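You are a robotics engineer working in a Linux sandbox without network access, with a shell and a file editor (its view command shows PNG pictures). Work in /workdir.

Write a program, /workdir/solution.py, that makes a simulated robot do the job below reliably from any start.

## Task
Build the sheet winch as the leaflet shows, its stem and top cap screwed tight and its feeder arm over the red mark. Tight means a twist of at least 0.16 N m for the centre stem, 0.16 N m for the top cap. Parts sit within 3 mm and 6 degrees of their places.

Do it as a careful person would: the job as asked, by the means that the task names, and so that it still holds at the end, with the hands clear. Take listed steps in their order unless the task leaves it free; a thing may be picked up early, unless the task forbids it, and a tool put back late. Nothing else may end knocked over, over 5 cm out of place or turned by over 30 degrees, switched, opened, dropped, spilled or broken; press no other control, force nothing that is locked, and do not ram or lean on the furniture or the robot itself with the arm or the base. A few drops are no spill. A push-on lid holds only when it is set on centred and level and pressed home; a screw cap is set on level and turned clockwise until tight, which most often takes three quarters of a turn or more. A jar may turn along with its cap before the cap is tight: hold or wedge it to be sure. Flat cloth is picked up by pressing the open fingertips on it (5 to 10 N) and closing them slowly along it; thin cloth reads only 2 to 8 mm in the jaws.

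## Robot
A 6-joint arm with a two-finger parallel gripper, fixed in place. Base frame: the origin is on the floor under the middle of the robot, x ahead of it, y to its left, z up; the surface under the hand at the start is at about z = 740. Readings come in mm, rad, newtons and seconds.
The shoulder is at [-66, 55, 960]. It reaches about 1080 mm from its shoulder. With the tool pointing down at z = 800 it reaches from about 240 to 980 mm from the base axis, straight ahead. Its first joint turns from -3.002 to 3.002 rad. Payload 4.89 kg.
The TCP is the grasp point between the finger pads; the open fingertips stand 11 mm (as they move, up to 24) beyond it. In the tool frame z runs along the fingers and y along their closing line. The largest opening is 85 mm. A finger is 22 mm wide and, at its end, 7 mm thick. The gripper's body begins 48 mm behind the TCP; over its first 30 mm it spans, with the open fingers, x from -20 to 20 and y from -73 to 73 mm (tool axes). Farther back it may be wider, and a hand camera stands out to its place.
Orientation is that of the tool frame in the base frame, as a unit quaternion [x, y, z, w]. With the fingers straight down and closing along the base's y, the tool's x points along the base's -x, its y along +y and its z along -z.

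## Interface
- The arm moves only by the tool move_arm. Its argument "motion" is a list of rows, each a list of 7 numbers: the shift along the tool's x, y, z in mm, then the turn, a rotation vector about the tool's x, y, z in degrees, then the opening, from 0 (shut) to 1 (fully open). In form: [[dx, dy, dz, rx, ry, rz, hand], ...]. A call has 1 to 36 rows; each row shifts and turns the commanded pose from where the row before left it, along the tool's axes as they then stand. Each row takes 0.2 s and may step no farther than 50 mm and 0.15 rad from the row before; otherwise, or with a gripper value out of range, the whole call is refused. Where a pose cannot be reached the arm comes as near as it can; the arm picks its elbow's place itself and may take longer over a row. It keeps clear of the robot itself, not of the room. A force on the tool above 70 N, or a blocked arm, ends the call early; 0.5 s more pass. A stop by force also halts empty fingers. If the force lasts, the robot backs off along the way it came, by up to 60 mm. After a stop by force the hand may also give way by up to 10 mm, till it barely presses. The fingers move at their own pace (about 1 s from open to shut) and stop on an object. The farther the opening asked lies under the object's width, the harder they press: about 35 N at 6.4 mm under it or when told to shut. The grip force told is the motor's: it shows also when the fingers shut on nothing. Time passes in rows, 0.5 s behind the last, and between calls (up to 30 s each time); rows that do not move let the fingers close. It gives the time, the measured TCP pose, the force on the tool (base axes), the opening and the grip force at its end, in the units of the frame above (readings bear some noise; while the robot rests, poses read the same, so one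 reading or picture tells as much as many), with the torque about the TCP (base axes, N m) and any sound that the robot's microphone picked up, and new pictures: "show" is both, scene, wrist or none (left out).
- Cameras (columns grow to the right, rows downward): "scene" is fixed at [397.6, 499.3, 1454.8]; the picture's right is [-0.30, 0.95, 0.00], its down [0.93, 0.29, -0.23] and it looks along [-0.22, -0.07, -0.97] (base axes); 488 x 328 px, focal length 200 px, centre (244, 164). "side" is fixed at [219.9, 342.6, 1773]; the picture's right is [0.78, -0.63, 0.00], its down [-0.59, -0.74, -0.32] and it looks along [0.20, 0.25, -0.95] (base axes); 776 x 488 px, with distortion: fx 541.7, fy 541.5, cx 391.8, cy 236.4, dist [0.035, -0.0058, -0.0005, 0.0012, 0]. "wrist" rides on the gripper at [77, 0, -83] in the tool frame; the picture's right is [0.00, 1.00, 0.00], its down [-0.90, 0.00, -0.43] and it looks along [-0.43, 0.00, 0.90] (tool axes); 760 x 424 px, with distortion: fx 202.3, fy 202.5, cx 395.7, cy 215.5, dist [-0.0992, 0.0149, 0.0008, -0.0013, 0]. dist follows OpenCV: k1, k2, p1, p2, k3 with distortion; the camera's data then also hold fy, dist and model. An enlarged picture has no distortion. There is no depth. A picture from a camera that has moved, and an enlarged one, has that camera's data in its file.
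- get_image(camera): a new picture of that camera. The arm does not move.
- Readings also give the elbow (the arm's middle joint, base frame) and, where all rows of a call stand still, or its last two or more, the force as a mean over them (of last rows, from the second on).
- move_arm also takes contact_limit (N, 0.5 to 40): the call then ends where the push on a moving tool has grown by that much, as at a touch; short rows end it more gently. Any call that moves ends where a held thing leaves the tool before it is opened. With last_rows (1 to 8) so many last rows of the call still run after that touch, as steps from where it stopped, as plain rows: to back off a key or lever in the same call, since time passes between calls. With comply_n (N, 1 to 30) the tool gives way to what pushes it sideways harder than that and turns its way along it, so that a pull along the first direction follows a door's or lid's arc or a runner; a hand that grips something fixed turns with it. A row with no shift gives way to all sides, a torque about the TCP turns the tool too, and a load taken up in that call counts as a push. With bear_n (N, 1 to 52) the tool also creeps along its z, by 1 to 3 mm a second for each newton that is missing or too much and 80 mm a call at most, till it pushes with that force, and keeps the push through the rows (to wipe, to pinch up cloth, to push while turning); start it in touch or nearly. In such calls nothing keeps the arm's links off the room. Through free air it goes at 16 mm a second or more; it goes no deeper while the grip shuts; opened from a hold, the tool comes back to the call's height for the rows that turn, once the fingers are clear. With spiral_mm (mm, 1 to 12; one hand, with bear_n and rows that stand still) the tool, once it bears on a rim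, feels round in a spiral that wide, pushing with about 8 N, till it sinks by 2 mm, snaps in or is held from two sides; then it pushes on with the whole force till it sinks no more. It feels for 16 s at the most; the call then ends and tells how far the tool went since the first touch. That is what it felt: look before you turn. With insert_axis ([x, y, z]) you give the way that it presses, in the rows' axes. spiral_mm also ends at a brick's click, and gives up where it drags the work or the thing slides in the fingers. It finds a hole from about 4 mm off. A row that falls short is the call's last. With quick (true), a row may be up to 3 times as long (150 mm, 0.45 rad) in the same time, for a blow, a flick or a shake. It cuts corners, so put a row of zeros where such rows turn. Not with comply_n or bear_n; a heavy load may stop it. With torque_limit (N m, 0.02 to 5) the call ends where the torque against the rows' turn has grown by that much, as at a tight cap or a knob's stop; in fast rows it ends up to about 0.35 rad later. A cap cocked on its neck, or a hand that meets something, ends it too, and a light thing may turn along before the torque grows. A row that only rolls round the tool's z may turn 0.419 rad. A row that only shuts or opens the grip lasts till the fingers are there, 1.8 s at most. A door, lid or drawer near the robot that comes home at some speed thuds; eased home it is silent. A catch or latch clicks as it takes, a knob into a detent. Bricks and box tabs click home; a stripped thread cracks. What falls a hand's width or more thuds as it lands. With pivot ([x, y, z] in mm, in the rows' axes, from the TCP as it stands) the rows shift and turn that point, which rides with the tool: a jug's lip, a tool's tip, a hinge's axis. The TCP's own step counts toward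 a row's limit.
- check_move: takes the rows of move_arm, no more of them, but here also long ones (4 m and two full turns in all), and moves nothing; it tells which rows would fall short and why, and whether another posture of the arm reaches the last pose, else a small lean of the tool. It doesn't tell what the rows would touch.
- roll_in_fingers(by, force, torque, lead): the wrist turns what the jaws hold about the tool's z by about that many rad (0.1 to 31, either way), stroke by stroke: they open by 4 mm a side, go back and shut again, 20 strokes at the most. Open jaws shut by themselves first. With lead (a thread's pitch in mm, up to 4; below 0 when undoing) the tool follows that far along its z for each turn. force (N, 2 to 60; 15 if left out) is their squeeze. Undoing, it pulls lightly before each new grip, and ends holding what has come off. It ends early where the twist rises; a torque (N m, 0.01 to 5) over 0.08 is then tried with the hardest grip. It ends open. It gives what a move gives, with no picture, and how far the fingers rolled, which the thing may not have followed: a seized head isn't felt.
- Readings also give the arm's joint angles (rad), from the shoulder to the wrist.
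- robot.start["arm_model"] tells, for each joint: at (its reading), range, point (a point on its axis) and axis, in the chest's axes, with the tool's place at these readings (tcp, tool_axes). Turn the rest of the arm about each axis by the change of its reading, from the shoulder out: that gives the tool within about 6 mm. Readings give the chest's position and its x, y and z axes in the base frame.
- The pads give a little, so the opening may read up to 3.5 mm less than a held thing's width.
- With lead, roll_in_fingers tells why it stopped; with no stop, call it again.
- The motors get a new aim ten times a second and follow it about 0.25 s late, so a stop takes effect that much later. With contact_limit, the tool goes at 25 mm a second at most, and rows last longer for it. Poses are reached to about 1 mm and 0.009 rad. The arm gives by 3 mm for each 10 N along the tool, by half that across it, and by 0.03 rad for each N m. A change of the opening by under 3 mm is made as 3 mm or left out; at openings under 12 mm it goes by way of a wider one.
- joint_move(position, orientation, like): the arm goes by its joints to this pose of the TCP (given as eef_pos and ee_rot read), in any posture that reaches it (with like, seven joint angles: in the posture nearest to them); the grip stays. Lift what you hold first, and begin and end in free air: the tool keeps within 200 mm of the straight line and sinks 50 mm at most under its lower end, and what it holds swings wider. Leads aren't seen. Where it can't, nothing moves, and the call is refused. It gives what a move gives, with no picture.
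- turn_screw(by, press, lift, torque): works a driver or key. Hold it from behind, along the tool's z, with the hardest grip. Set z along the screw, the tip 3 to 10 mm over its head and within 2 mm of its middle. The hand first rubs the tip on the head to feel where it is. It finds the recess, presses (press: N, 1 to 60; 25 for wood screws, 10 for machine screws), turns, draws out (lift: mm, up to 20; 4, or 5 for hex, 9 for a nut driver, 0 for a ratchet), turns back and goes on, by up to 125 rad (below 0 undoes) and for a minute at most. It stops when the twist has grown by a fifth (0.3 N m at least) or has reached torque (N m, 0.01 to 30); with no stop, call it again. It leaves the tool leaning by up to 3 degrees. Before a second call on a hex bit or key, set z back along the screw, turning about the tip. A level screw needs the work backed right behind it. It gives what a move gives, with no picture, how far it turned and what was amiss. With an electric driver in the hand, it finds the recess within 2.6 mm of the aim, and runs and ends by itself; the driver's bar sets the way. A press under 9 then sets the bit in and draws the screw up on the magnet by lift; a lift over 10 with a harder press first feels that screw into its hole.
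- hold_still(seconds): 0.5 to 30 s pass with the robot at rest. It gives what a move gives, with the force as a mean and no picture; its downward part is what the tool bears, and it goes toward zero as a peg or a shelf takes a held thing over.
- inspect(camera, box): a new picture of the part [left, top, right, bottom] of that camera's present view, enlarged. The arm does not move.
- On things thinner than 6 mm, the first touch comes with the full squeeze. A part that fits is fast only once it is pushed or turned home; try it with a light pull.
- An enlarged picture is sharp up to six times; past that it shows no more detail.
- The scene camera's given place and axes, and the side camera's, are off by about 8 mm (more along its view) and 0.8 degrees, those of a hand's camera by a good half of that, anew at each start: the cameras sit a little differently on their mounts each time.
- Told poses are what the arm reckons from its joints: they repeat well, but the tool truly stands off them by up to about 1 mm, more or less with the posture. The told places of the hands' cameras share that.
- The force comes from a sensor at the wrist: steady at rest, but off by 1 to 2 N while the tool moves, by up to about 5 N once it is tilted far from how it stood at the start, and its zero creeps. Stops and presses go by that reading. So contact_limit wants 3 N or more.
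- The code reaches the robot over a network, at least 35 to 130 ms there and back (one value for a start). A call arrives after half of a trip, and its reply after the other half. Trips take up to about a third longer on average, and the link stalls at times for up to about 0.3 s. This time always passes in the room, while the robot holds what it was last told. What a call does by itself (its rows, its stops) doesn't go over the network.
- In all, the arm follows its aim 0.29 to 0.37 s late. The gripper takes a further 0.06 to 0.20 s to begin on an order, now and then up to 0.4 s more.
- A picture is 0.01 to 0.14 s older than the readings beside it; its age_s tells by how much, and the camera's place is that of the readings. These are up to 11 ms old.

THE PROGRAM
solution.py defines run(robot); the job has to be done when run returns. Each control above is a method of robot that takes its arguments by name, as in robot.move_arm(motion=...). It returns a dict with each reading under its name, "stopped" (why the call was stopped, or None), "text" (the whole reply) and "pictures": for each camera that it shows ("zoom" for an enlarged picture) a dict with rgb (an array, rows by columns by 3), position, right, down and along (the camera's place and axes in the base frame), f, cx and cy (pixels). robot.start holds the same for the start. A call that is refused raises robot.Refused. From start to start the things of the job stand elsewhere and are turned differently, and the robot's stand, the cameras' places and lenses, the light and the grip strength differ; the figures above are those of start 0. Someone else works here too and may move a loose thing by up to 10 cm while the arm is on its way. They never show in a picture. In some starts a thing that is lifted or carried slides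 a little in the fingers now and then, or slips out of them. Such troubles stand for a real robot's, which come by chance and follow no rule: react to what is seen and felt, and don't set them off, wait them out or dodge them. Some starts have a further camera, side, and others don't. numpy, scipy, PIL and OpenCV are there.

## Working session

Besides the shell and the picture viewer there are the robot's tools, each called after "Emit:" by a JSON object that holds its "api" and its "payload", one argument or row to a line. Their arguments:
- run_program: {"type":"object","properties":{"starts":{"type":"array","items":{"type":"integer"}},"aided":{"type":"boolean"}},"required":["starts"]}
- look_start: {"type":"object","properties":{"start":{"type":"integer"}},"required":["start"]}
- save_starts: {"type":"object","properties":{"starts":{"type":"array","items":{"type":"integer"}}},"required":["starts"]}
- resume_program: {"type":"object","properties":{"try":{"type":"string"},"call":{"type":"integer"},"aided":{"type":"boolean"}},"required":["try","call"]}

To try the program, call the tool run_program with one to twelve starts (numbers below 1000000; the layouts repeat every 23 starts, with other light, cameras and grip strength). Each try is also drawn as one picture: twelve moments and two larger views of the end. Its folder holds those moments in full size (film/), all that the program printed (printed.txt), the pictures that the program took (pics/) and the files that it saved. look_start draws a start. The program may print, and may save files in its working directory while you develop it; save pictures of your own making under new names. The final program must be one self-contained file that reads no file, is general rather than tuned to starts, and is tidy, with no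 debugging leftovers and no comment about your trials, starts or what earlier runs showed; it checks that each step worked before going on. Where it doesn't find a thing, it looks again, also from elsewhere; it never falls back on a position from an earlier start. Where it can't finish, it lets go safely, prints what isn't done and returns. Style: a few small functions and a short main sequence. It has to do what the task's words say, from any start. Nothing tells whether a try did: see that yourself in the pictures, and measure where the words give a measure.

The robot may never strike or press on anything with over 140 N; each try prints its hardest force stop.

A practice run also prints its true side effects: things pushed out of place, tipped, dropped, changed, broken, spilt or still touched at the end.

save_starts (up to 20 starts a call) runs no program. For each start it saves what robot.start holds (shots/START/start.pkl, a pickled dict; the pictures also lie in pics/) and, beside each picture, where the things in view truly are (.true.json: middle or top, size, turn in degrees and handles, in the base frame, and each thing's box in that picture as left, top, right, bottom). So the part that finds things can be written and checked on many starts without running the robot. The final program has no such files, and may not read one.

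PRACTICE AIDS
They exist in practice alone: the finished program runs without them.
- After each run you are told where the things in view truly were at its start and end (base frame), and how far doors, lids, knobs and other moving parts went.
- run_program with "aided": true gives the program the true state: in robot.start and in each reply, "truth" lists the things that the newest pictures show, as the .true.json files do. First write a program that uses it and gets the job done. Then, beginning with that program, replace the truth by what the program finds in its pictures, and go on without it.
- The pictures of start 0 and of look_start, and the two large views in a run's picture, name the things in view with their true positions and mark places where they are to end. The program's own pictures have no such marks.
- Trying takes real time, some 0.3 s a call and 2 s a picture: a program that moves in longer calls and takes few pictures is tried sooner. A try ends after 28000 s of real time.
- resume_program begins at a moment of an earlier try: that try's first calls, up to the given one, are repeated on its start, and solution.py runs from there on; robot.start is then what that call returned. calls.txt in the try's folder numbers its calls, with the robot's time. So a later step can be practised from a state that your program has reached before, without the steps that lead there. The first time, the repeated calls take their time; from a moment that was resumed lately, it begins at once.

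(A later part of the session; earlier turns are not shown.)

```bash
cd /workdir && ls -la . src src_v1 dev | head -120 && wc -l src/* src_v1/*
```

```text
.:
total 104
drwxr-xr-x 11 agent agent  4096 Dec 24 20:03 .
drwxr-xr-x 22 root  root   4096 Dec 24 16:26 ..
drwxr-xr-x  2 agent agent  4096 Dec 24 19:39 __pycache__
drwxr-xr-x  2 agent agent  4096 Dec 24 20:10 data
drwxr-xr-x  2 agent agent  4096 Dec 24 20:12 dev
drwxr-xr-x  2 agent agent  4096 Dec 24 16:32 pics
drwxr-xr-x 53 agent agent  4096 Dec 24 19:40 runs
drwxr-xr-x 14 agent agent  4096 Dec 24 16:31 shots
-rw-r--r--  1 agent agent 57425 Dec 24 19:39 solution.py
drwxr-xr-x  2 agent agent  4096 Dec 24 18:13 src
drwxr-xr-x  2 agent agent  4096 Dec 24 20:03 src_v1
drwxr-xr-x  3 agent agent  4096 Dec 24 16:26 start0

dev:
total 192
drwxr-xr-x  2 agent agent 4096 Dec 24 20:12 .
drwxr-xr-x 11 agent agent 4096 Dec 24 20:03 ..
-rw-r--r--  1 agent agent  248 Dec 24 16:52 cal0.npy
-rw-r--r--  1 agent agent 4613 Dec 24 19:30 dbg.py
-rw-r--r--  1 agent agent  906 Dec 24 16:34 e1.py
-rw-r--r--  1 agent agent 1540 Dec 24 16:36 e2.py
-rw-r--r--  1 agent agent  817 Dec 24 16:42 e3.py
-rw-r--r--  1 agent agent 1453 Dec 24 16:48 e4.py
-rw-r--r--  1 agent agent 1099 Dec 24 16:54 e5.py
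-rw-r--r--  1 agent agent 1639 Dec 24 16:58 e6.py
-rw-r--r--  1 agent agent 2454 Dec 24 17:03 e7.py
-rw-r--r--  1 agent agent 2309 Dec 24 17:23 e8.py
-rw-r--r--  1 agent agent 3884 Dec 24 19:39 e9.py
-rw-r--r--  1 agent agent   38 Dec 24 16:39 last.sh
-rw-r--r--  1 agent agent 1783 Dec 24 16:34 lib0.py
-rw-r--r--  1 agent agent 5858 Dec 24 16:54 lib1.py
-rw-r--r--  1 agent agent  115 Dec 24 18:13 mk.sh
-rw-r--r--  1 agent agent  625 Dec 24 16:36 mont.py
-rw-r--r--  1 agent agent 3248 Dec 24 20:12 off.py
-rw-r--r--  1 agent agent  173 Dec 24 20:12 p21.sh
-rw-r--r--  1 agent agent  521 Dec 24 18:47 show.py
-rw-r--r--  1 agent agent  302 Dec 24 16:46 t1.py
-rw-r--r--  1 agent agent 2440 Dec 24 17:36 t10.py
-rw-r--r--  1 agent agent 1586 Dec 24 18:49 t11.py
-rw-r--r--  1 agent agent  292 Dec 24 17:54 t12.py
-rw-r--r--  1 agent agent  446 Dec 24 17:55 t13.py
-rw-r--r--  1 agent agent 1712 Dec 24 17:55 t14.py
-rw-r--r--  1 agent agent  593 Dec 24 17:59 t15.py
-rw-r--r--  1 agent agent 1352 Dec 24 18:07 t16.py
-rw-r--r--  1 agent agent  570 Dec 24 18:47 t17.py
-rw-r--r--  1 agent agent  557 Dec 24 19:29 t18.py
-rw-r--r--  1 agent agent  552 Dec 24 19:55 t19.py
-rw-r--r--  1 agent agent 1767 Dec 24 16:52 t2.py
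-rw-r--r--  1 agent agent  491 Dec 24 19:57 t20.py
-rw-r--r--  1 agent agent 1704 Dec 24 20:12 t21.py
-rw-r--r--  1 agent agent 1782 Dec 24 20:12 t22.py
-rw-r--r--  1 agent agent 1421 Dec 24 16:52 t3.py
-rw-r--r--  1 agent agent 1460 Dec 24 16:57 t4.py
-rw-r--r--  1 agent agent 1301 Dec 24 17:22 t5.py
-rw-r--r--  1 agent agent 1469 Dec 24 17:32 t6.py
-rw-r--r--  1 agent agent  701 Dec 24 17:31 t7.py
-rw-r--r--  1 agent agent  980 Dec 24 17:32 t8.py
-rw-r--r--  1 agent agent 1740 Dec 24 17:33 t9.py
-rw-r--r--  1 agent agent 2714 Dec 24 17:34 tune.py
-rw-r--r--  1 agent agent 1377 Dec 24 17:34 tune2.py
-rw-r--r--  1 agent agent 2158 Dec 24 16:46 vis0.py

src:
total 76
drwxr-xr-x  2 agent agent  4096 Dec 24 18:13 .
drwxr-xr-x 11 agent agent  4096 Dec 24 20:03 ..
-rw-r--r--  1 agent agent  2557 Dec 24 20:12 a_geom.py
-rw-r--r--  1 agent agent  6159 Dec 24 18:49 b_arm.py
-rw-r--r--  1 agent agent 11432 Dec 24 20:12 c_view.py
-rw-r--r--  1 agent agent  7437 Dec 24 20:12 d_parts.py
-rw-r--r--  1 agent agent  9665 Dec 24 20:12 e_bench.py
-rw-r--r--  1 agent agent  6754 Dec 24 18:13 f_plan.py
-rw-r--r--  1 agent agent  5540 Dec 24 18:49 g_look.py
-rw-r--r--  1 agent agent  7047 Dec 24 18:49 h_work.py

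src_v1:
total 72
drwxr-xr-x  2 agent agent 4096 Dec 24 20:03 .
drwxr-xr-x 11 agent agent 4096 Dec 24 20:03 ..
-rw-r--r--  1 agent agent 1792 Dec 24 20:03 a_geom.py
-rw-r--r--  1 agent agent 6159 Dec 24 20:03 b_arm.py
-rw-r--r--  1 agent agent 8563 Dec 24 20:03 c_view.py
-rw-r--r--  1 agent agent 5225 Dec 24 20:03 d_parts.py
-rw-r--r--  1 agent agent 7848 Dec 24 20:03 e_bench.py
-rw-r--r--  1 agent agent 6754 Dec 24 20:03 f_plan.py
-rw-r--r--  1 agent agent 5540 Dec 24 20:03 g_look.py
-rw-r--r--  1 agent agent 7047 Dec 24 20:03 h_work.py
    84 src/a_geom.py
   143 src/b_arm.py
   207 src/c_view.py
   117 src/d_parts.py
   169 src/e_bench.py
   112 src/f_plan.py
   118 src/g_look.py
   163 src/h_work.py
    61 src_v1/a_geom.py
   143 src_v1/b_arm.py
   162 src_v1/c_view.py
    87 src_v1/d_parts.py
   143 src_v1/e_bench.py
   112 src_v1/f_plan.py
   118 src_v1/g_look.py
   163 src_v1/h_work.py
  2102 total
```

```bash
cd /workdir && cat src/a_geom.py src/b_arm.py
```

```text
"""Builds the sheet winch with the wrist camera and the force sensor.

Lengths are in mm, angles in rad. A pose is a 4 x 4 matrix in the base frame.
A part's frame has its origin in the middle of its underside and z along its axis.
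"""
import cv2
import numpy as np
from scipy.optimize import least_squares, linear_sum_assignment
from scipy.spatial import cKDTree
from scipy.spatial.transform import Rotation

TABLE = 740.0
UP = np.array([0.0, 0.0, 1.0])
FAR = 5000.0
GLEAM = 0.7
RAY = np.geomspace(1, 120, 30)


class Trouble(Exception):
    """A step did not work."""


# ---------------------------------------------------------------- geometry

def unit(v):
    return v / np.maximum(np.linalg.norm(v, axis=-1, keepdims=True), 1e-9)


def heading(angle):
    return np.stack([np.cos(angle), np.sin(angle), np.zeros_like(angle)], -1)


def pose(shift=(0, 0, 0), turn=(0, 0, 0)):
    matrix = np.eye(4)
    matrix[:3, :3] = Rotation.from_rotvec(turn).as_matrix()
    matrix[:3, 3] = shift
    return matrix


def raised(frame, height):
    return pose(height * UP) @ frame


def carry(frame, points):
    """Points given in a frame, or in a stack of frames, in the frame's parent."""
    return points @ np.swapaxes(frame[..., :3, :3], -1, -2) + frame[..., None, :3, 3]


def step_between(first, second):
    """Shift and rotation vector that lead from one pose to the next, in the first one's axes."""
    step = np.linalg.inv(first) @ second
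    return step[:3, 3], Rotation.from_matrix(step[:3, :3]).as_rotvec()


def circle(radius, height, centre=(0, 0)):
    count = int(np.clip(4 * radius, 32, 72))
    return radius * heading(np.linspace(0, 2 * np.pi, count + 1)) + [*centre, height]


def line(first, last, spacing=2.5):
    count = int(np.linalg.norm(np.subtract(last, first)) / spacing) + 2
    return np.linspace(first, last, count)


def pieces_of(points):
    return np.stack([points[:-1], points[1:]], 1)


def normals(points, slope):
    """The normals of a turned surface at its points, from the normal of its section."""
    return unit(points * [1, 1, 0]) * slope[0] + slope[1] * UP


def box_edges(low, high):
    corners = [np.where(choice, high, low) for choice in np.ndindex(2, 2, 2)]
    return [line(a, b, 2) for a in corners for b in corners if (a != b).sum() == 1 and (a <= b).all()]


def grid(centre, half, cell):
    """Points of a level square, rows along y and columns along x."""
    marks = np.arange(-half, half + cell / 2, cell)
    return np.dstack([*np.meshgrid(marks, marks), np.zeros((len(marks),) * 2)]) + centre


# ---------------------------------------------------------------- the arm

FULL_STRETCH = 808.0
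ROLL_LIMIT = 2.95


def linkage(tool):
    """For tool poses: the wrist's place, the last link's direction and the arm plane's normal."""
    wrist = tool[..., :3, 3] - 242 * tool[..., :3, 2]
    x, y = wrist[..., 0] - 60, wrist[..., 1]
    side = heading(np.arctan2(y, x) + np.arccos(np.minimum(134 / np.hypot(x, y), 1)))
    return wrist, unit(np.cross(tool[..., :3, 2], side)), side


def stretch(tool):
    wrist, link, side = linkage(tool)
    return np.linalg.norm(wrist - 100 * link - 134 * side - [60, 0, 960], axis=-1)


def roll(tool):
    """The last joint's angle: zero with the camera toward the robot."""
    link = linkage(tool)[1]
    return np.arctan2((link * tool[..., :3, 1]).sum(-1), -(link * tool[..., :3, 0]).sum(-1))


def reachable(tool):
    return (260 < stretch(tool)) & (stretch(tool) < FULL_STRETCH) & (abs(roll(tool)) < ROLL_LIMIT)


def tool_pose(point, along, angle):
    """The tool pose with this direction and roll, drawn in toward the robot if out of reach."""
    tool = pose(point)
    tool[:3, 2] = unit(along)
    for _ in range(4):
        _, link, side = linkage(tool)
        tool[:3, 0], tool[:3, 1] = -link, np.cross(link, tool[:3, 2])
        tool[:3, 3] -= max(stretch(tool) - FULL_STRETCH, 0) * np.cross(side, UP)
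    return tool @ pose(turn=angle * UP)


def facing(point, direction):
    """The tool pointing down, with the camera as nearly in this direction from it as the wrist allows."""
    tool = pose(point)
    tool[:3, :3] = np.column_stack([direction, np.cross(-UP, direction), -UP])
    return tool_pose(point, -UP, np.clip(roll(tool), -ROLL_LIMIT, ROLL_LIMIT))


def at_height(tool, height):
    return tool_pose([*tool[:2, 3], height], tool[:3, 2], roll(tool))


def path(first, last, step=45.0):
    """Poses along a straight line, close enough together to be rows of a move."""
    ends = [np.r_[tool[:3, 3], tool[:3, 2], roll(tool)] for tool in (first, last)]
    count = 1
    while True:
        tools = [tool_pose(v[:3], v[3:6], v[6]) for v in np.linspace(*ends, count + 1)[1:-1]] + [last]
        steps = np.linalg.norm([step_between(a, b) for a, b in zip([first] + tools, tools)], axis=2)
        excess = (steps / [step, 0.14]).max()
        if excess <= 1:
            return tools
        if count > 300:
            raise Trouble("the arm has no way to its next pose")
        count = int(np.ceil(count * excess))


def tip_depth(opening):
    """How far the fingertips stand beyond the TCP."""
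    return np.interp(opening, [25, 35, 45, 55, 65, 75, 85], [24.4, 23.4, 22, 20.3, 17.8, 14.9, 11.2])


class Arm:
    """The robot, with its commanded pose (aim) and its measured pose (tool)."""

    def __init__(self, robot):
        self.robot = robot
        self.read(robot.start)
        self.aim, self.opening = self.tool, min(self.width, 85.0)
        self.mount, self.load = np.zeros(6), None
        self.lens = View(robot.start["pictures"]["wrist"], self.mount, self.tool)

    def read(self, reply):
        self.tool = pose(reply["eef_pos"], Rotation.from_quat(reply["ee_rot"]).as_rotvec())
        self.width, self.force = reply["gripper_width"], np.array(reply["ft_force"])
        return reply["stopped"]

    def follow(self, tools, **options):
        """Runs through the poses and comes to rest. Tells whether something stopped the arm."""
        tools = list(tools) + [tools[-1]] * (not options)
        steps = [step_between(a, b) for a, b in zip([self.aim] + tools, tools)]
        rows = [[*shift.tolist(), *np.degrees(turn).tolist(), self.opening / 85] for shift, turn in steps]
        for first in range(0, len(rows), 36):
            stopped = self.read(self.robot.move_arm(motion=rows[first:first + 36], **options))
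            self.aim = tools[:first + 36][-1]
            if stopped or np.linalg.norm((self.aim - self.tool)[:3, 3]) > 15:
                self.aim = self.tool
                return True
        return False

    def go(self, *goals, step=45.0):
        tools = [tool for a, b in zip((self.aim,) + goals, goals) for tool in path(a, b, step)]
        if self.follow(tools):
            raise Trouble("the arm was stopped on its way")

    def feel(self, shift, force=5.0, step=4.0):
        """Moves gently by the shift. Tells whether it touched something."""
        start = self.aim
        touched = self.follow(path(start, pose(shift) @ start, step), contact_limit=force)
        if touched:
            self.aim = pose(unit(shift) * (unit(shift) @ (self.tool - start)[:3, 3])) @ start
        return touched

    def settle(self, goal, point):
        """Goes to the goal and takes out the error that the readings show at a point of the tool frame."""
        self.go(goal)
        for _ in range(4):
            shift, turn = carry(goal - self.tool, point[None])[0], step_between(self.tool, goal)[1]
            if np.hypot(*shift[:2]) < 0.45 and abs(shift[2]) < 1 and np.linalg.norm(turn) < 0.012:
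                break
            if np.linalg.norm(turn) >= 0.012:
                self.go(self.aim @ pose(step_between(self.tool, goal)[0], turn))
            else:
                self.go(pose(0.7 * shift) @ self.aim)
            self.aim = goal

    def holds(self):
        return self.width > self.opening + 4

    def grip(self, opening):
        self.opening = float(np.clip(opening, 0, 85))
        self.read(self.robot.move_arm(motion=[[0, 0, 0, 0, 0, 0, self.opening / 85]]))

    def look(self, point, span):
        """An enlarged wrist picture that shows about span mm all round the point."""
        local = carry(self.lens.tool @ np.linalg.inv(self.tool), np.array([point]))
        size = np.array(self.lens.rgb.shape[1::-1])
        zoom = np.clip(size[1] * np.linalg.norm(local - self.lens.eye) / (2 * span * self.lens.focal), 1, 6)
        half = size / zoom / 2
        middle = np.clip(self.lens.project(local)[0], half, size - half)
        box = [int(v) for v in (*(middle - half), *(middle + half))]
        return View(self.robot.inspect(camera="wrist", box=box)["pictures"]["zoom"], self.mount, self.tool, point)
```

```bash
cd /workdir && cat src/c_view.py src/d_parts.py
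```

```text
# ---------------------------------------------------------------- pictures

def edge_field(rgb):
    """Per pixel: the edge direction as a doubled angle (two numbers), and the squared contrast."""
    smooth = cv2.GaussianBlur(rgb, (0, 0), 1.0)
    gx, gy = (cv2.Sobel(smooth, cv2.CV_32F, *order, scale=1 / 8) for order in ((1, 0), (0, 1)))
    xx, xy, yy = (cv2.transform(a * b, np.ones((1, 3))) for a, b in ((gx, gx), (gx, gy), (gy, gy)))
    return np.dstack([xx - yy, 2 * xy, xx + yy])


def doubled(vectors):
    x, y = np.moveaxis(unit(vectors), -1, 0)
    return np.stack([x * x - y * y, 2 * x * y], -1)


def sample(image, pixels):
    return cv2.remap(image, pixels.astype(np.float32), None, cv2.INTER_LINEAR, borderMode=cv2.BORDER_REPLICATE)


class View:
    """A wrist picture, with the camera's told pose and a correction (mount) to it."""

    def __init__(self, picture, mount, tool, target=None):
        axes = np.array([picture["right"], picture["down"], picture["along"]]).T
        self.told = pose(picture["position"], Rotation.from_matrix(axes).as_rotvec())
        self.eye, self.mount, self.tool, self.target = self.told[:3, 3], mount, tool, target
        self.focal, self.centre = picture["f"], np.array([picture["cx"], picture["cy"]])
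        self.bend = picture.get("dist")
        self.rgb = np.asarray(picture["rgb"], np.float32)
        self.smooth, self.edges = cv2.GaussianBlur(self.rgb, (0, 0), 1.0), edge_field(self.rgb)
        self.grain = max(np.sqrt(np.median(self.edges[..., 2])), 0.3)
        self.depth = np.full(self.rgb.shape[:2], FAR, np.float32)

    def project(self, points):
        camera = self.told @ pose(self.mount[:3], self.mount[3:])
        local = (points - camera[:3, 3]) @ camera[:3, :3]
        flat = np.clip(local[..., :2] / np.maximum(local[..., 2:], 1), -4, 4)
        if self.bend is not None:
            squared = (flat ** 2).sum(-1, keepdims=True)
            flat = flat * (1 + self.bend[0] * squared + self.bend[1] * squared ** 2)
        return self.centre + self.focal * flat

    def shows(self, points):
        column, row = np.moveaxis(self.project(points), -1, 0)
        return (2 < column) & (column < self.rgb.shape[1] - 3) & (2 < row) & (row < self.rgb.shape[0] - 3)

    def colours(self, points):
        return sample(self.smooth, self.project(points))

    def onto(self, level, points):
        """Where the lines of sight through the points meet a level plane."""
        return self.eye + (points - self.eye) * (level - self.eye[2]) / (points - self.eye)[..., 2:]

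    def cover(self, cloud):
        """Notes how far away known things are in each pixel."""
        cloud = cloud[self.shows(cloud)]
        self.depth[:] = FAR
        columns, rows = self.project(cloud).round().astype(int).T
        np.minimum.at(self.depth, (rows, columns), np.linalg.norm(cloud - self.eye, axis=1))
        size = int(3 * self.focal / np.linalg.norm(self.target - self.eye))
        self.depth = cv2.erode(self.depth, cv2.getStructuringElement(cv2.MORPH_ELLIPSE, (2 * size + 1,) * 2))

    def hides(self, points):
        return sample(self.depth, self.project(points)[None].round())[0] < np.linalg.norm(points - self.eye, axis=1) - 5


class Shape:
    """A turned part: its section as (radius, height) corners, further edges as polylines, and boxes on it.

    Steel mirrors the table wherever it doesn't face up, and shows hardly any edges there.
    """

    def __init__(self, section, lines=(), boxes=(), steel=False):
        self.section, self.boxes, self.steel = np.array(section, float), np.array(boxes, float), steel
        self.radius, self.height = self.section.max(0)
        self.floor = self.section[:, 1].min()
        self.sides = list(zip(self.section, np.roll(self.section, -1, 0)))
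        self.slopes = [unit(b - a)[::-1] * [1, -1] for a, b in self.sides]
        lines = list(lines) + [edge for low, high in self.boxes for edge in box_edges(low, high)]
        rims = [(circle(*corner), (self.slopes[k - 1], self.slopes[k])) for k, corner in enumerate(self.section) if corner[0]]
        rims += [(points, ((0, 1), (0, -1))) for points in lines]
        self.pieces = np.concatenate([pieces_of(points) for points, _ in rims])
        self.faces = np.concatenate([np.stack([normals(points[1:], slope) for slope in pair], 1) for points, pair in rims])
        self.cloud = np.concatenate([circle(*rim) for a, b in self.sides if a[0] or b[0] for rim in line(a, b, 5)] + lines)
        self.solid = np.zeros((700, 400), np.uint8)
        cv2.fillPoly(self.solid, [np.int32(np.round(4 * (self.section - [0, self.floor - 1])))], 1)
        self.solid = cv2.erode(self.solid, np.ones((3, 3)))

    def contains(self, points):
        rows = np.clip(4 * (points[..., 2] - self.floor + 1), 0, 699).round().astype(int)
        columns = np.clip(4 * np.hypot(points[..., 0], points[..., 1]), 0, 399).round().astype(int)
        inside = self.solid[rows, columns] > 0
        for low, high in self.boxes:
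            inside |= ((low + 0.25 < points) & (points < high - 0.25)).all(-1)
        return inside

    def in_sight(self, points, eye):
        """Which of its points the part itself does not hide from an eye, all in the part's frame."""
        return ~self.contains(points[:, None] + unit(eye - points)[:, None] * RAY[:, None]).any(1)

    def edges(self, frame, eye):
        """The short edge pieces that an eye sees, in the part's frame, and how much each one counts."""
        eye = carry(np.linalg.inv(frame), eye[None])[0]
        bright = unit(unit(eye) + frame[2, :3])
        pieces, weights = [self.pieces], [np.where(self.steel & ((self.faces @ bright).max(1) < 0.8), 0.2, 1)]
        for (r0, z0), (r1, z1) in self.sides:
            if r0 == r1 and z1 - z0 > 3 and np.hypot(*eye[:2]) > 2 * r0:
                outline = np.arctan2(eye[1], eye[0]), np.arccos(r0 / np.hypot(*eye[:2])), 0.2 if self.steel else 1
                gleam = np.arctan2(bright[1], bright[0]), GLEAM, 1
                for middle, spread, weight in (outline, gleam)[:1 + (self.steel and abs(bright[2]) < 0.5)]:
                    for foot in r0 * heading(np.array([middle - spread, middle + spread])):
                        pieces.append(pieces_of(line(foot + z0 * UP, foot + z1 * UP)))
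                        weights.append(np.full(len(pieces[-1]), weight))
        pieces = np.concatenate(pieces)
        weights = np.concatenate(weights) * np.linalg.norm(np.cross(pieces[:, 1] - pieces[:, 0], unit(eye)), axis=1)
        seen = self.in_sight(pieces.mean(1), eye)
        return pieces[seen], weights[seen] / weights[seen].sum()


def edge_offsets(view, ends, window):
    """For edge pieces in pixels: their normals, and how far along these the picture has an edge."""
    across = unit(ends[:, 1] - ends[:, 0])[:, ::-1] * [1, -1]
    marks = np.linspace(-2, 2, 41) * window
    field = sample(view.edges, ends.mean(1)[:, None] + marks[:, None] * across[:, None])
    contrast = np.sqrt(np.maximum((field[..., :2] * doubled(across)[:, None]).sum(-1), 0))
    inner = contrast[:, 1:-1]
    peaks = (inner >= contrast[:, :-2]) & (inner > contrast[:, 2:]) & (inner > 3 * view.grain)
    merit = peaks * np.sqrt(inner) * np.exp(-0.5 * (marks[1:-1] / window) ** 2)
    return across, np.where(merit.max(1) > 0, marks[1:-1][merit.argmax(1)], FAR)


def refine(shape, frame, views, doubt, windows=(2.0, 1.0, 1.0, 0.5, 0.5), axes=np.eye(3)):
    """Fits a shape's edges to pictures. Gives its pose and the share of its edges that were found.

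    doubt says how far the pose may be off, along and about the axes; where it is 0, it stays.
    """
    basis = np.diag(doubt)[np.array(doubt) > 0]
    middle = carry(frame, np.array([shape.height / 2 * UP]))[0]

    def moved(state):
        change = state @ basis
        return pose(middle + axes @ change[:3], axes @ change[3:]) @ pose(-middle) @ frame

    state = np.zeros(len(basis))
    for window in windows:
        slopes, gaps, found, due = [np.eye(len(basis))], [-state], 0, 0
        frames = [moved(state + nudge) for nudge in 0.01 * np.eye(len(basis) + 1, len(basis), -1)]
        for view in views:
            pieces, shares = shape.edges(frames[0], view.eye)
            starts = carry(frames[0], pieces[:, 0])
            ends = view.project(carry(np.array(frames)[:, None], pieces))
            scale = view.focal / np.linalg.norm(view.eye - middle)
            width = max(window * scale, 1.2)
            across, offsets = edge_offsets(view, ends[0], width)
            hidden = view.hides(starts)
            offsets[hidden | ~view.shows(starts)] = FAR
            weights = (offsets < FAR) * np.sqrt(shares * len(shares) / (1 + (2 * offsets / width) ** 2)) / width
            slopes.append((((ends[1:] - ends[0]).mean(2) * across).sum(-1) * weights).T / 0.01)
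            gaps.append(offsets * weights)
            found += shares @ (abs(offsets) < max(0.3 * scale, 1.0))
            due += max(shares @ ~hidden, 0.4)
        state = state + np.linalg.lstsq(np.concatenate(slopes), np.concatenate(gaps), rcond=None)[0]
    return moved(state), found / due


class Plan:
    """A picture redrawn on a level square, in which patterns of edges and coloured spots are looked for."""

    def __init__(self, view, middle, half, cell, has_colour):
        self.points, self.cell = grid(middle, half, cell), cell
        rgb, shown = view.colours(self.points), view.shows(self.points)
        field = edge_field(rgb)
        self.field = field[..., :2] / (field[..., 2:] + (3 * view.grain) ** 2) * shown[..., None]
        self.coloured = (has_colour(rgb) & shown).astype(np.float32)

    def correlate(self, image, points, weights):
        cells = np.round(points[:, :2] / self.cell).astype(int)
        size = abs(cells).max()
        kernel = np.zeros((2 * size + 1, 2 * size + 1), np.float32)
        np.add.at(kernel, tuple(cells.T[::-1] + size), weights)
        return cv2.filter2D(image, -1, kernel, borderType=cv2.BORDER_CONSTANT)

    def fit(self, pieces, shares, spots):
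        """How well a pattern fits when it is shifted to each of the points."""
        across = -doubled((pieces[:, 1] - pieces[:, 0])[:, :2]) * shares[:, None] / shares.sum()
        edges = sum(self.correlate(self.field[..., k], pieces.mean(1), across[:, k]) for k in (0, 1))
        return edges * self.correlate(self.coloured, spots, 1 / len(spots)) ** 2


def peaks(image, least, most):
    """The places of an image's highest peaks."""
    places = np.argwhere((image == cv2.dilate(image, np.ones((11, 11)))) & (image > least))
    return sorted(map(tuple, places), key=lambda place: -image[place])[:most]


def match(view, patterns, has_colour, half, cell):
    """Where level patterns of (edge pieces, their shares, coloured spots) fit a picture: shifts and pattern numbers."""
    plan = Plan(view, view.onto(patterns[0][2][:, 2].mean(), view.target), half, cell, has_colour)
    if plan.coloured.sum() * cell ** 2 < 30:
        return []
    left, top, width, height = cv2.boundingRect(cv2.dilate(np.uint8(plan.coloured), np.ones((15, 15))))
    crop = np.s_[top:top + height, left:left + width]
    plan.points, plan.field, plan.coloured = plan.points[crop], plan.field[crop], plan.coloured[crop]
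    fits = np.array([plan.fit(*pattern) for pattern in patterns])
    return [(plan.points[peak] * [1, 1, 0], fits[:, peak[0], peak[1]].argmax()) for peak in peaks(fits.max(0), 0.2, 6)]


# ---------------------------------------------------------------- the parts

# Against the white base plate: the least and the most of log(red / green), log(blue / green) and log(green).
COLOURS = {
    "steel": [(-0.11, -0.1, -1.0), (0.07, 0.14, 1.0)],
    "grey": [(-0.11, -0.1, -2.5), (0.07, 0.14, 1.0)],
    "black": [(-0.11, -0.1, -2.5), (0.07, 0.15, -0.8)],
    "white": [(-0.11, -0.1, -0.3), (0.07, 0.14, 1.0)],
    "brass": [(0.0, -1.4, -1.6), (0.55, -0.45, 1.0)],
    "wood": [(0.12, -0.52, -1.8), (0.45, -0.2, 0.3)],
    "red": [(0.5, -0.45, -1.6), (1.4, 0.25, 1.0)],
    "table": [(-0.33, 0.1, -1.5), (-0.11, 0.33, 0.3)],
    "blue": [(-0.75, 0.35, -1.5), (-0.28, 0.85, 0.5)],
}


def is_colour(name, white, rgb):
    glare = np.clip((rgb.min(-1, keepdims=True) - 200) / 50, 0, 1)
    shade = np.log((rgb + 1) / (white + glare * (white[1] - white)))
    return cv2.inRange(cv2.transform(shade, np.array([[1.0, -1, 0], [0, -1, 1], [0, 1, 0]])), *COLOURS[name]) > 0


class Kind(Shape):
    """A kind of part. The fingertips take it at height grip, where it is width wide.

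    Its top shows the first of its colours at the radius face, the rest of it the last one.
    It rests on a level surface at one of its tilts, in degrees; as a rule at the first, and lift above the table.
    """

    def __init__(self, name, section, colours, face, width, grip, tilts, lift=0, reversible=False, **details):
        super().__init__(section, **details)
        self.name, self.colours, self.width, self.grip, self.tilts = name, colours.split(), width, grip, tilts
        self.reversible, self.keyed = reversible, len(self.boxes) > 0
        self.waist = (grip if self.height > 100 else 0, self.height)
        self.reach = np.linalg.norm(self.cloud - self.height / 2 * UP, axis=1).max()
        self.rest = raised(self.tilted(tilts[0]), TABLE + lift)
        self.face = circle(face, self.height)
        bands = [(self.face, (0, 1))]
        bands += [(circle(*rim), slope) for (a, b), slope in zip(self.sides, self.slopes) if np.hypot(*(a - b)) > 3
                  for rim in pieces_of(line(a, b, 6)).mean(1) if rim[0] > 0 and rim[1] < self.height]
        self.skin = np.concatenate([points for points, _ in bands])
        self.normals = np.concatenate([normals(*band) for band in bands])
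        points = np.random.default_rng(0).uniform(self.cloud.min(0), self.cloud.max(0), (1500, 3))
        self.core = points[self.contains(points)]

    def tilted(self, tilt, spin=0):
        """The part standing on the origin, spun about its axis and tilted by so many degrees."""
        turn = pose(turn=[0, np.radians(tilt), 0]) @ pose(-self.height / 2 * UP, np.radians(spin) * UP)
        return raised(turn, -carry(turn, self.cloud)[:, 2].min())

    def attitudes(self, resting):
        """The ways that the part may rest, or else lean on something, standing on the origin."""
        count = int(np.clip(1.2 * self.reach, 24, 60))
        tilts = self.tilts if resting else range(0, 91 if self.reversible else 181, 15)
        return [pose(turn=angle * UP) @ self.tilted(tilt, spin) for tilt in tilts
                for spin in ((90, 270) if tilt == 90 else (0,) if resting else (0, 180))[:1 + self.keyed]
                for angle in np.arange(count if tilt % 180 or self.keyed else 1) * 2 * np.pi / count]

    def middle(self, frame):
        return frame[:3, 3] + self.height / 2 * frame[:3, 2]

    def lit(self, frame, eye):
        """Which points of the skin an eye sees facing up, so that they show the part's colour."""
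        eye = carry(np.linalg.inv(frame), eye[None])[0]
        facing_up = self.normals @ unit(unit(eye) + frame[2, :3])
        chosen = np.flatnonzero(facing_up > 0.65)
        chosen = chosen[self.in_sight(self.skin[chosen], eye)]
        return chosen[facing_up[chosen] > facing_up[chosen].max(initial=0) - 0.13]

    def spots(self, frame):
        """Points that show the part's colour from above, when it rests as usual."""
        return carry(frame, self.face if frame[2, 2] > 0.7 else line(2 * UP, (self.height - 2) * UP))

    def pattern(self, frame):
        """The edges near the part's coloured spots as they look from above, their shares, and those spots."""
        (pieces, shares), spots = self.edges(frame, FAR * UP), self.spots(frame)
        near = abs(carry(frame, pieces[:, 0])[:, 2] - spots[:, 2].mean()) < (3.5 if frame[2, 2] > 0.99 else 15)
        return carry(frame, pieces[near]), shares[near], spots


def ring(hole, mouth, outside, height):
    chamfer = mouth - hole
    return [(mouth, 0), (outside, 0), (outside, height), (mouth, height), (hole, height - chamfer), (hole, chamfer)]


DISC = Shape([(0, -15), (54.9, -15), (54.9, 0), (7.8, 0), (7.8, 12.7), (0, 12.7)],
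             [circle(6.73, 0, (side, 0)) for side in (-29.54, 29.54)])
BOLTS_AND_HOLES = np.array([(62, 62, 0), (62, -62, 0), (-62, 62, 0), (-62, -62, 0), (29.5, 0, 0), (-29.5, 0, 0)])
PIN = Kind("gear pin", [(0, 0), (4.85, 0), (6.05, 1.1), (6.05, 27.9), (4.85, 29), (0, 29)],
           "steel grey", 3, 12, 14, (0, 90), reversible=True, steel=True)
GEAR = Kind("gear", ring(6.55, 7.3, 12.25, 14), "brass", 9.8, 28.5, 2.5, (0, 90), reversible=True)
STEM = Kind("centre stem", [(9.2, 0), (13.2, 0), (13.2, 20), (23.9, 20), (23.9, 25.8), (13.2, 25.8), (13.2, 118.8),
                            (11.5, 118.8), (11.5, 126), (9.2, 126)], "brass", 10.4, 26.4, 52, (96.2, 0))
SHAFT = Kind("main shaft", [(0, 0), (8.5, 0), (8.5, 115.3), (11.4, 115.3), (11.4, 126.3), (10.65, 127), (0, 127)],
             "grey", 5, 22.8, 116, (0, 88.6), lift=4, steel=True)
WASHER = Kind("drum washer", ring(14.15, 15, 23.5, 4), "white grey", 19, 47, 0.5, (0,), lift=14, reversible=True)
BEARING = Kind("bearing", [(14.85, 0), (18.85, 0), (18.85, 20), (14.85, 20)], "black grey", 16.8, 37.7, 5, (0, 90),
               reversible=True, lines=[circle(18.85, 3.5), circle(18.85, 16.5)])
SPACER = Kind("red spacer", ring(14.1, 14.9, 18.2, 12), "red", 16.5, 36.4, 2, (0, 90), reversible=True)
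DRUM = Kind("drum", [(49, 0), (52.1, 0), (52.1, 19), (28.1, 47), (28.1, 87), (20.1, 87), (20.1, 109.2), (19.05, 110),
                     (14.5, 110), (14.5, 30), (49, 16)], "steel grey", 16.8, 40, 90, (0, 109.5), steel=True)
LOWER_JAW = Kind("lower jaw", [(21.5, 0), (35.05, 0), (35.05, 6.1), (21.7, 9), (20.65, 8), (20.65, 0.8)],
                 "black", 28, 70, 1, (0, 180))
STRIPPER = Kind("stripper ring", ring(20.6, 21.4, 25.8, 6), "brass", 23.5, 51.6, 1, (0,), reversible=True)
UPPER_JAW = Kind("upper jaw", [(21.6, 0), (31, 0), (35.1, 3), (35.1, 9), (34.15, 10), (21.6, 10), (20.7, 9), (20.7, 1)],
                 "blue", 28, 70, 2, (0, 180))
FEEDER = Kind("feeder arm", ring(14.1, 14.95, 23.65, 7.5), "steel grey", 19, 47.3, 0, (-19, 180, 90), steel=True,
              boxes=[[(22.7, -6.65, 0), (43, 6.65, 7.5)], [(40, -7, -21.5), (44.3, 7, 0)]])
CAP = Kind("top cap", ring(12.65, 13.45, 22.1, 19), "steel black", 17.5, 44, 4, (0, 90, 180),
           lines=[circle(14.95, 19), circle(20.15, 19)])

# The leaflet's steps: each part's seat, along the line of the pin holes and above the base's disc.
STEPS = [(PIN, 29.54, -10), (PIN, -29.54, -10), (GEAR, 29.54, 0), (GEAR, -29.54, 0), (STEM, 0, 0), (SHAFT, 0, 13),
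         (WASHER, 0, 26), (BEARING, 0, 30), (SPACER, 0, 50), (BEARING, 0, 62), (DRUM, 0, 1), (LOWER_JAW, 0, 88),
         (STRIPPER, 0, 97), (UPPER_JAW, 0, 103), (FEEDER, 0, 113), (CAP, 0, 120.5)]
```

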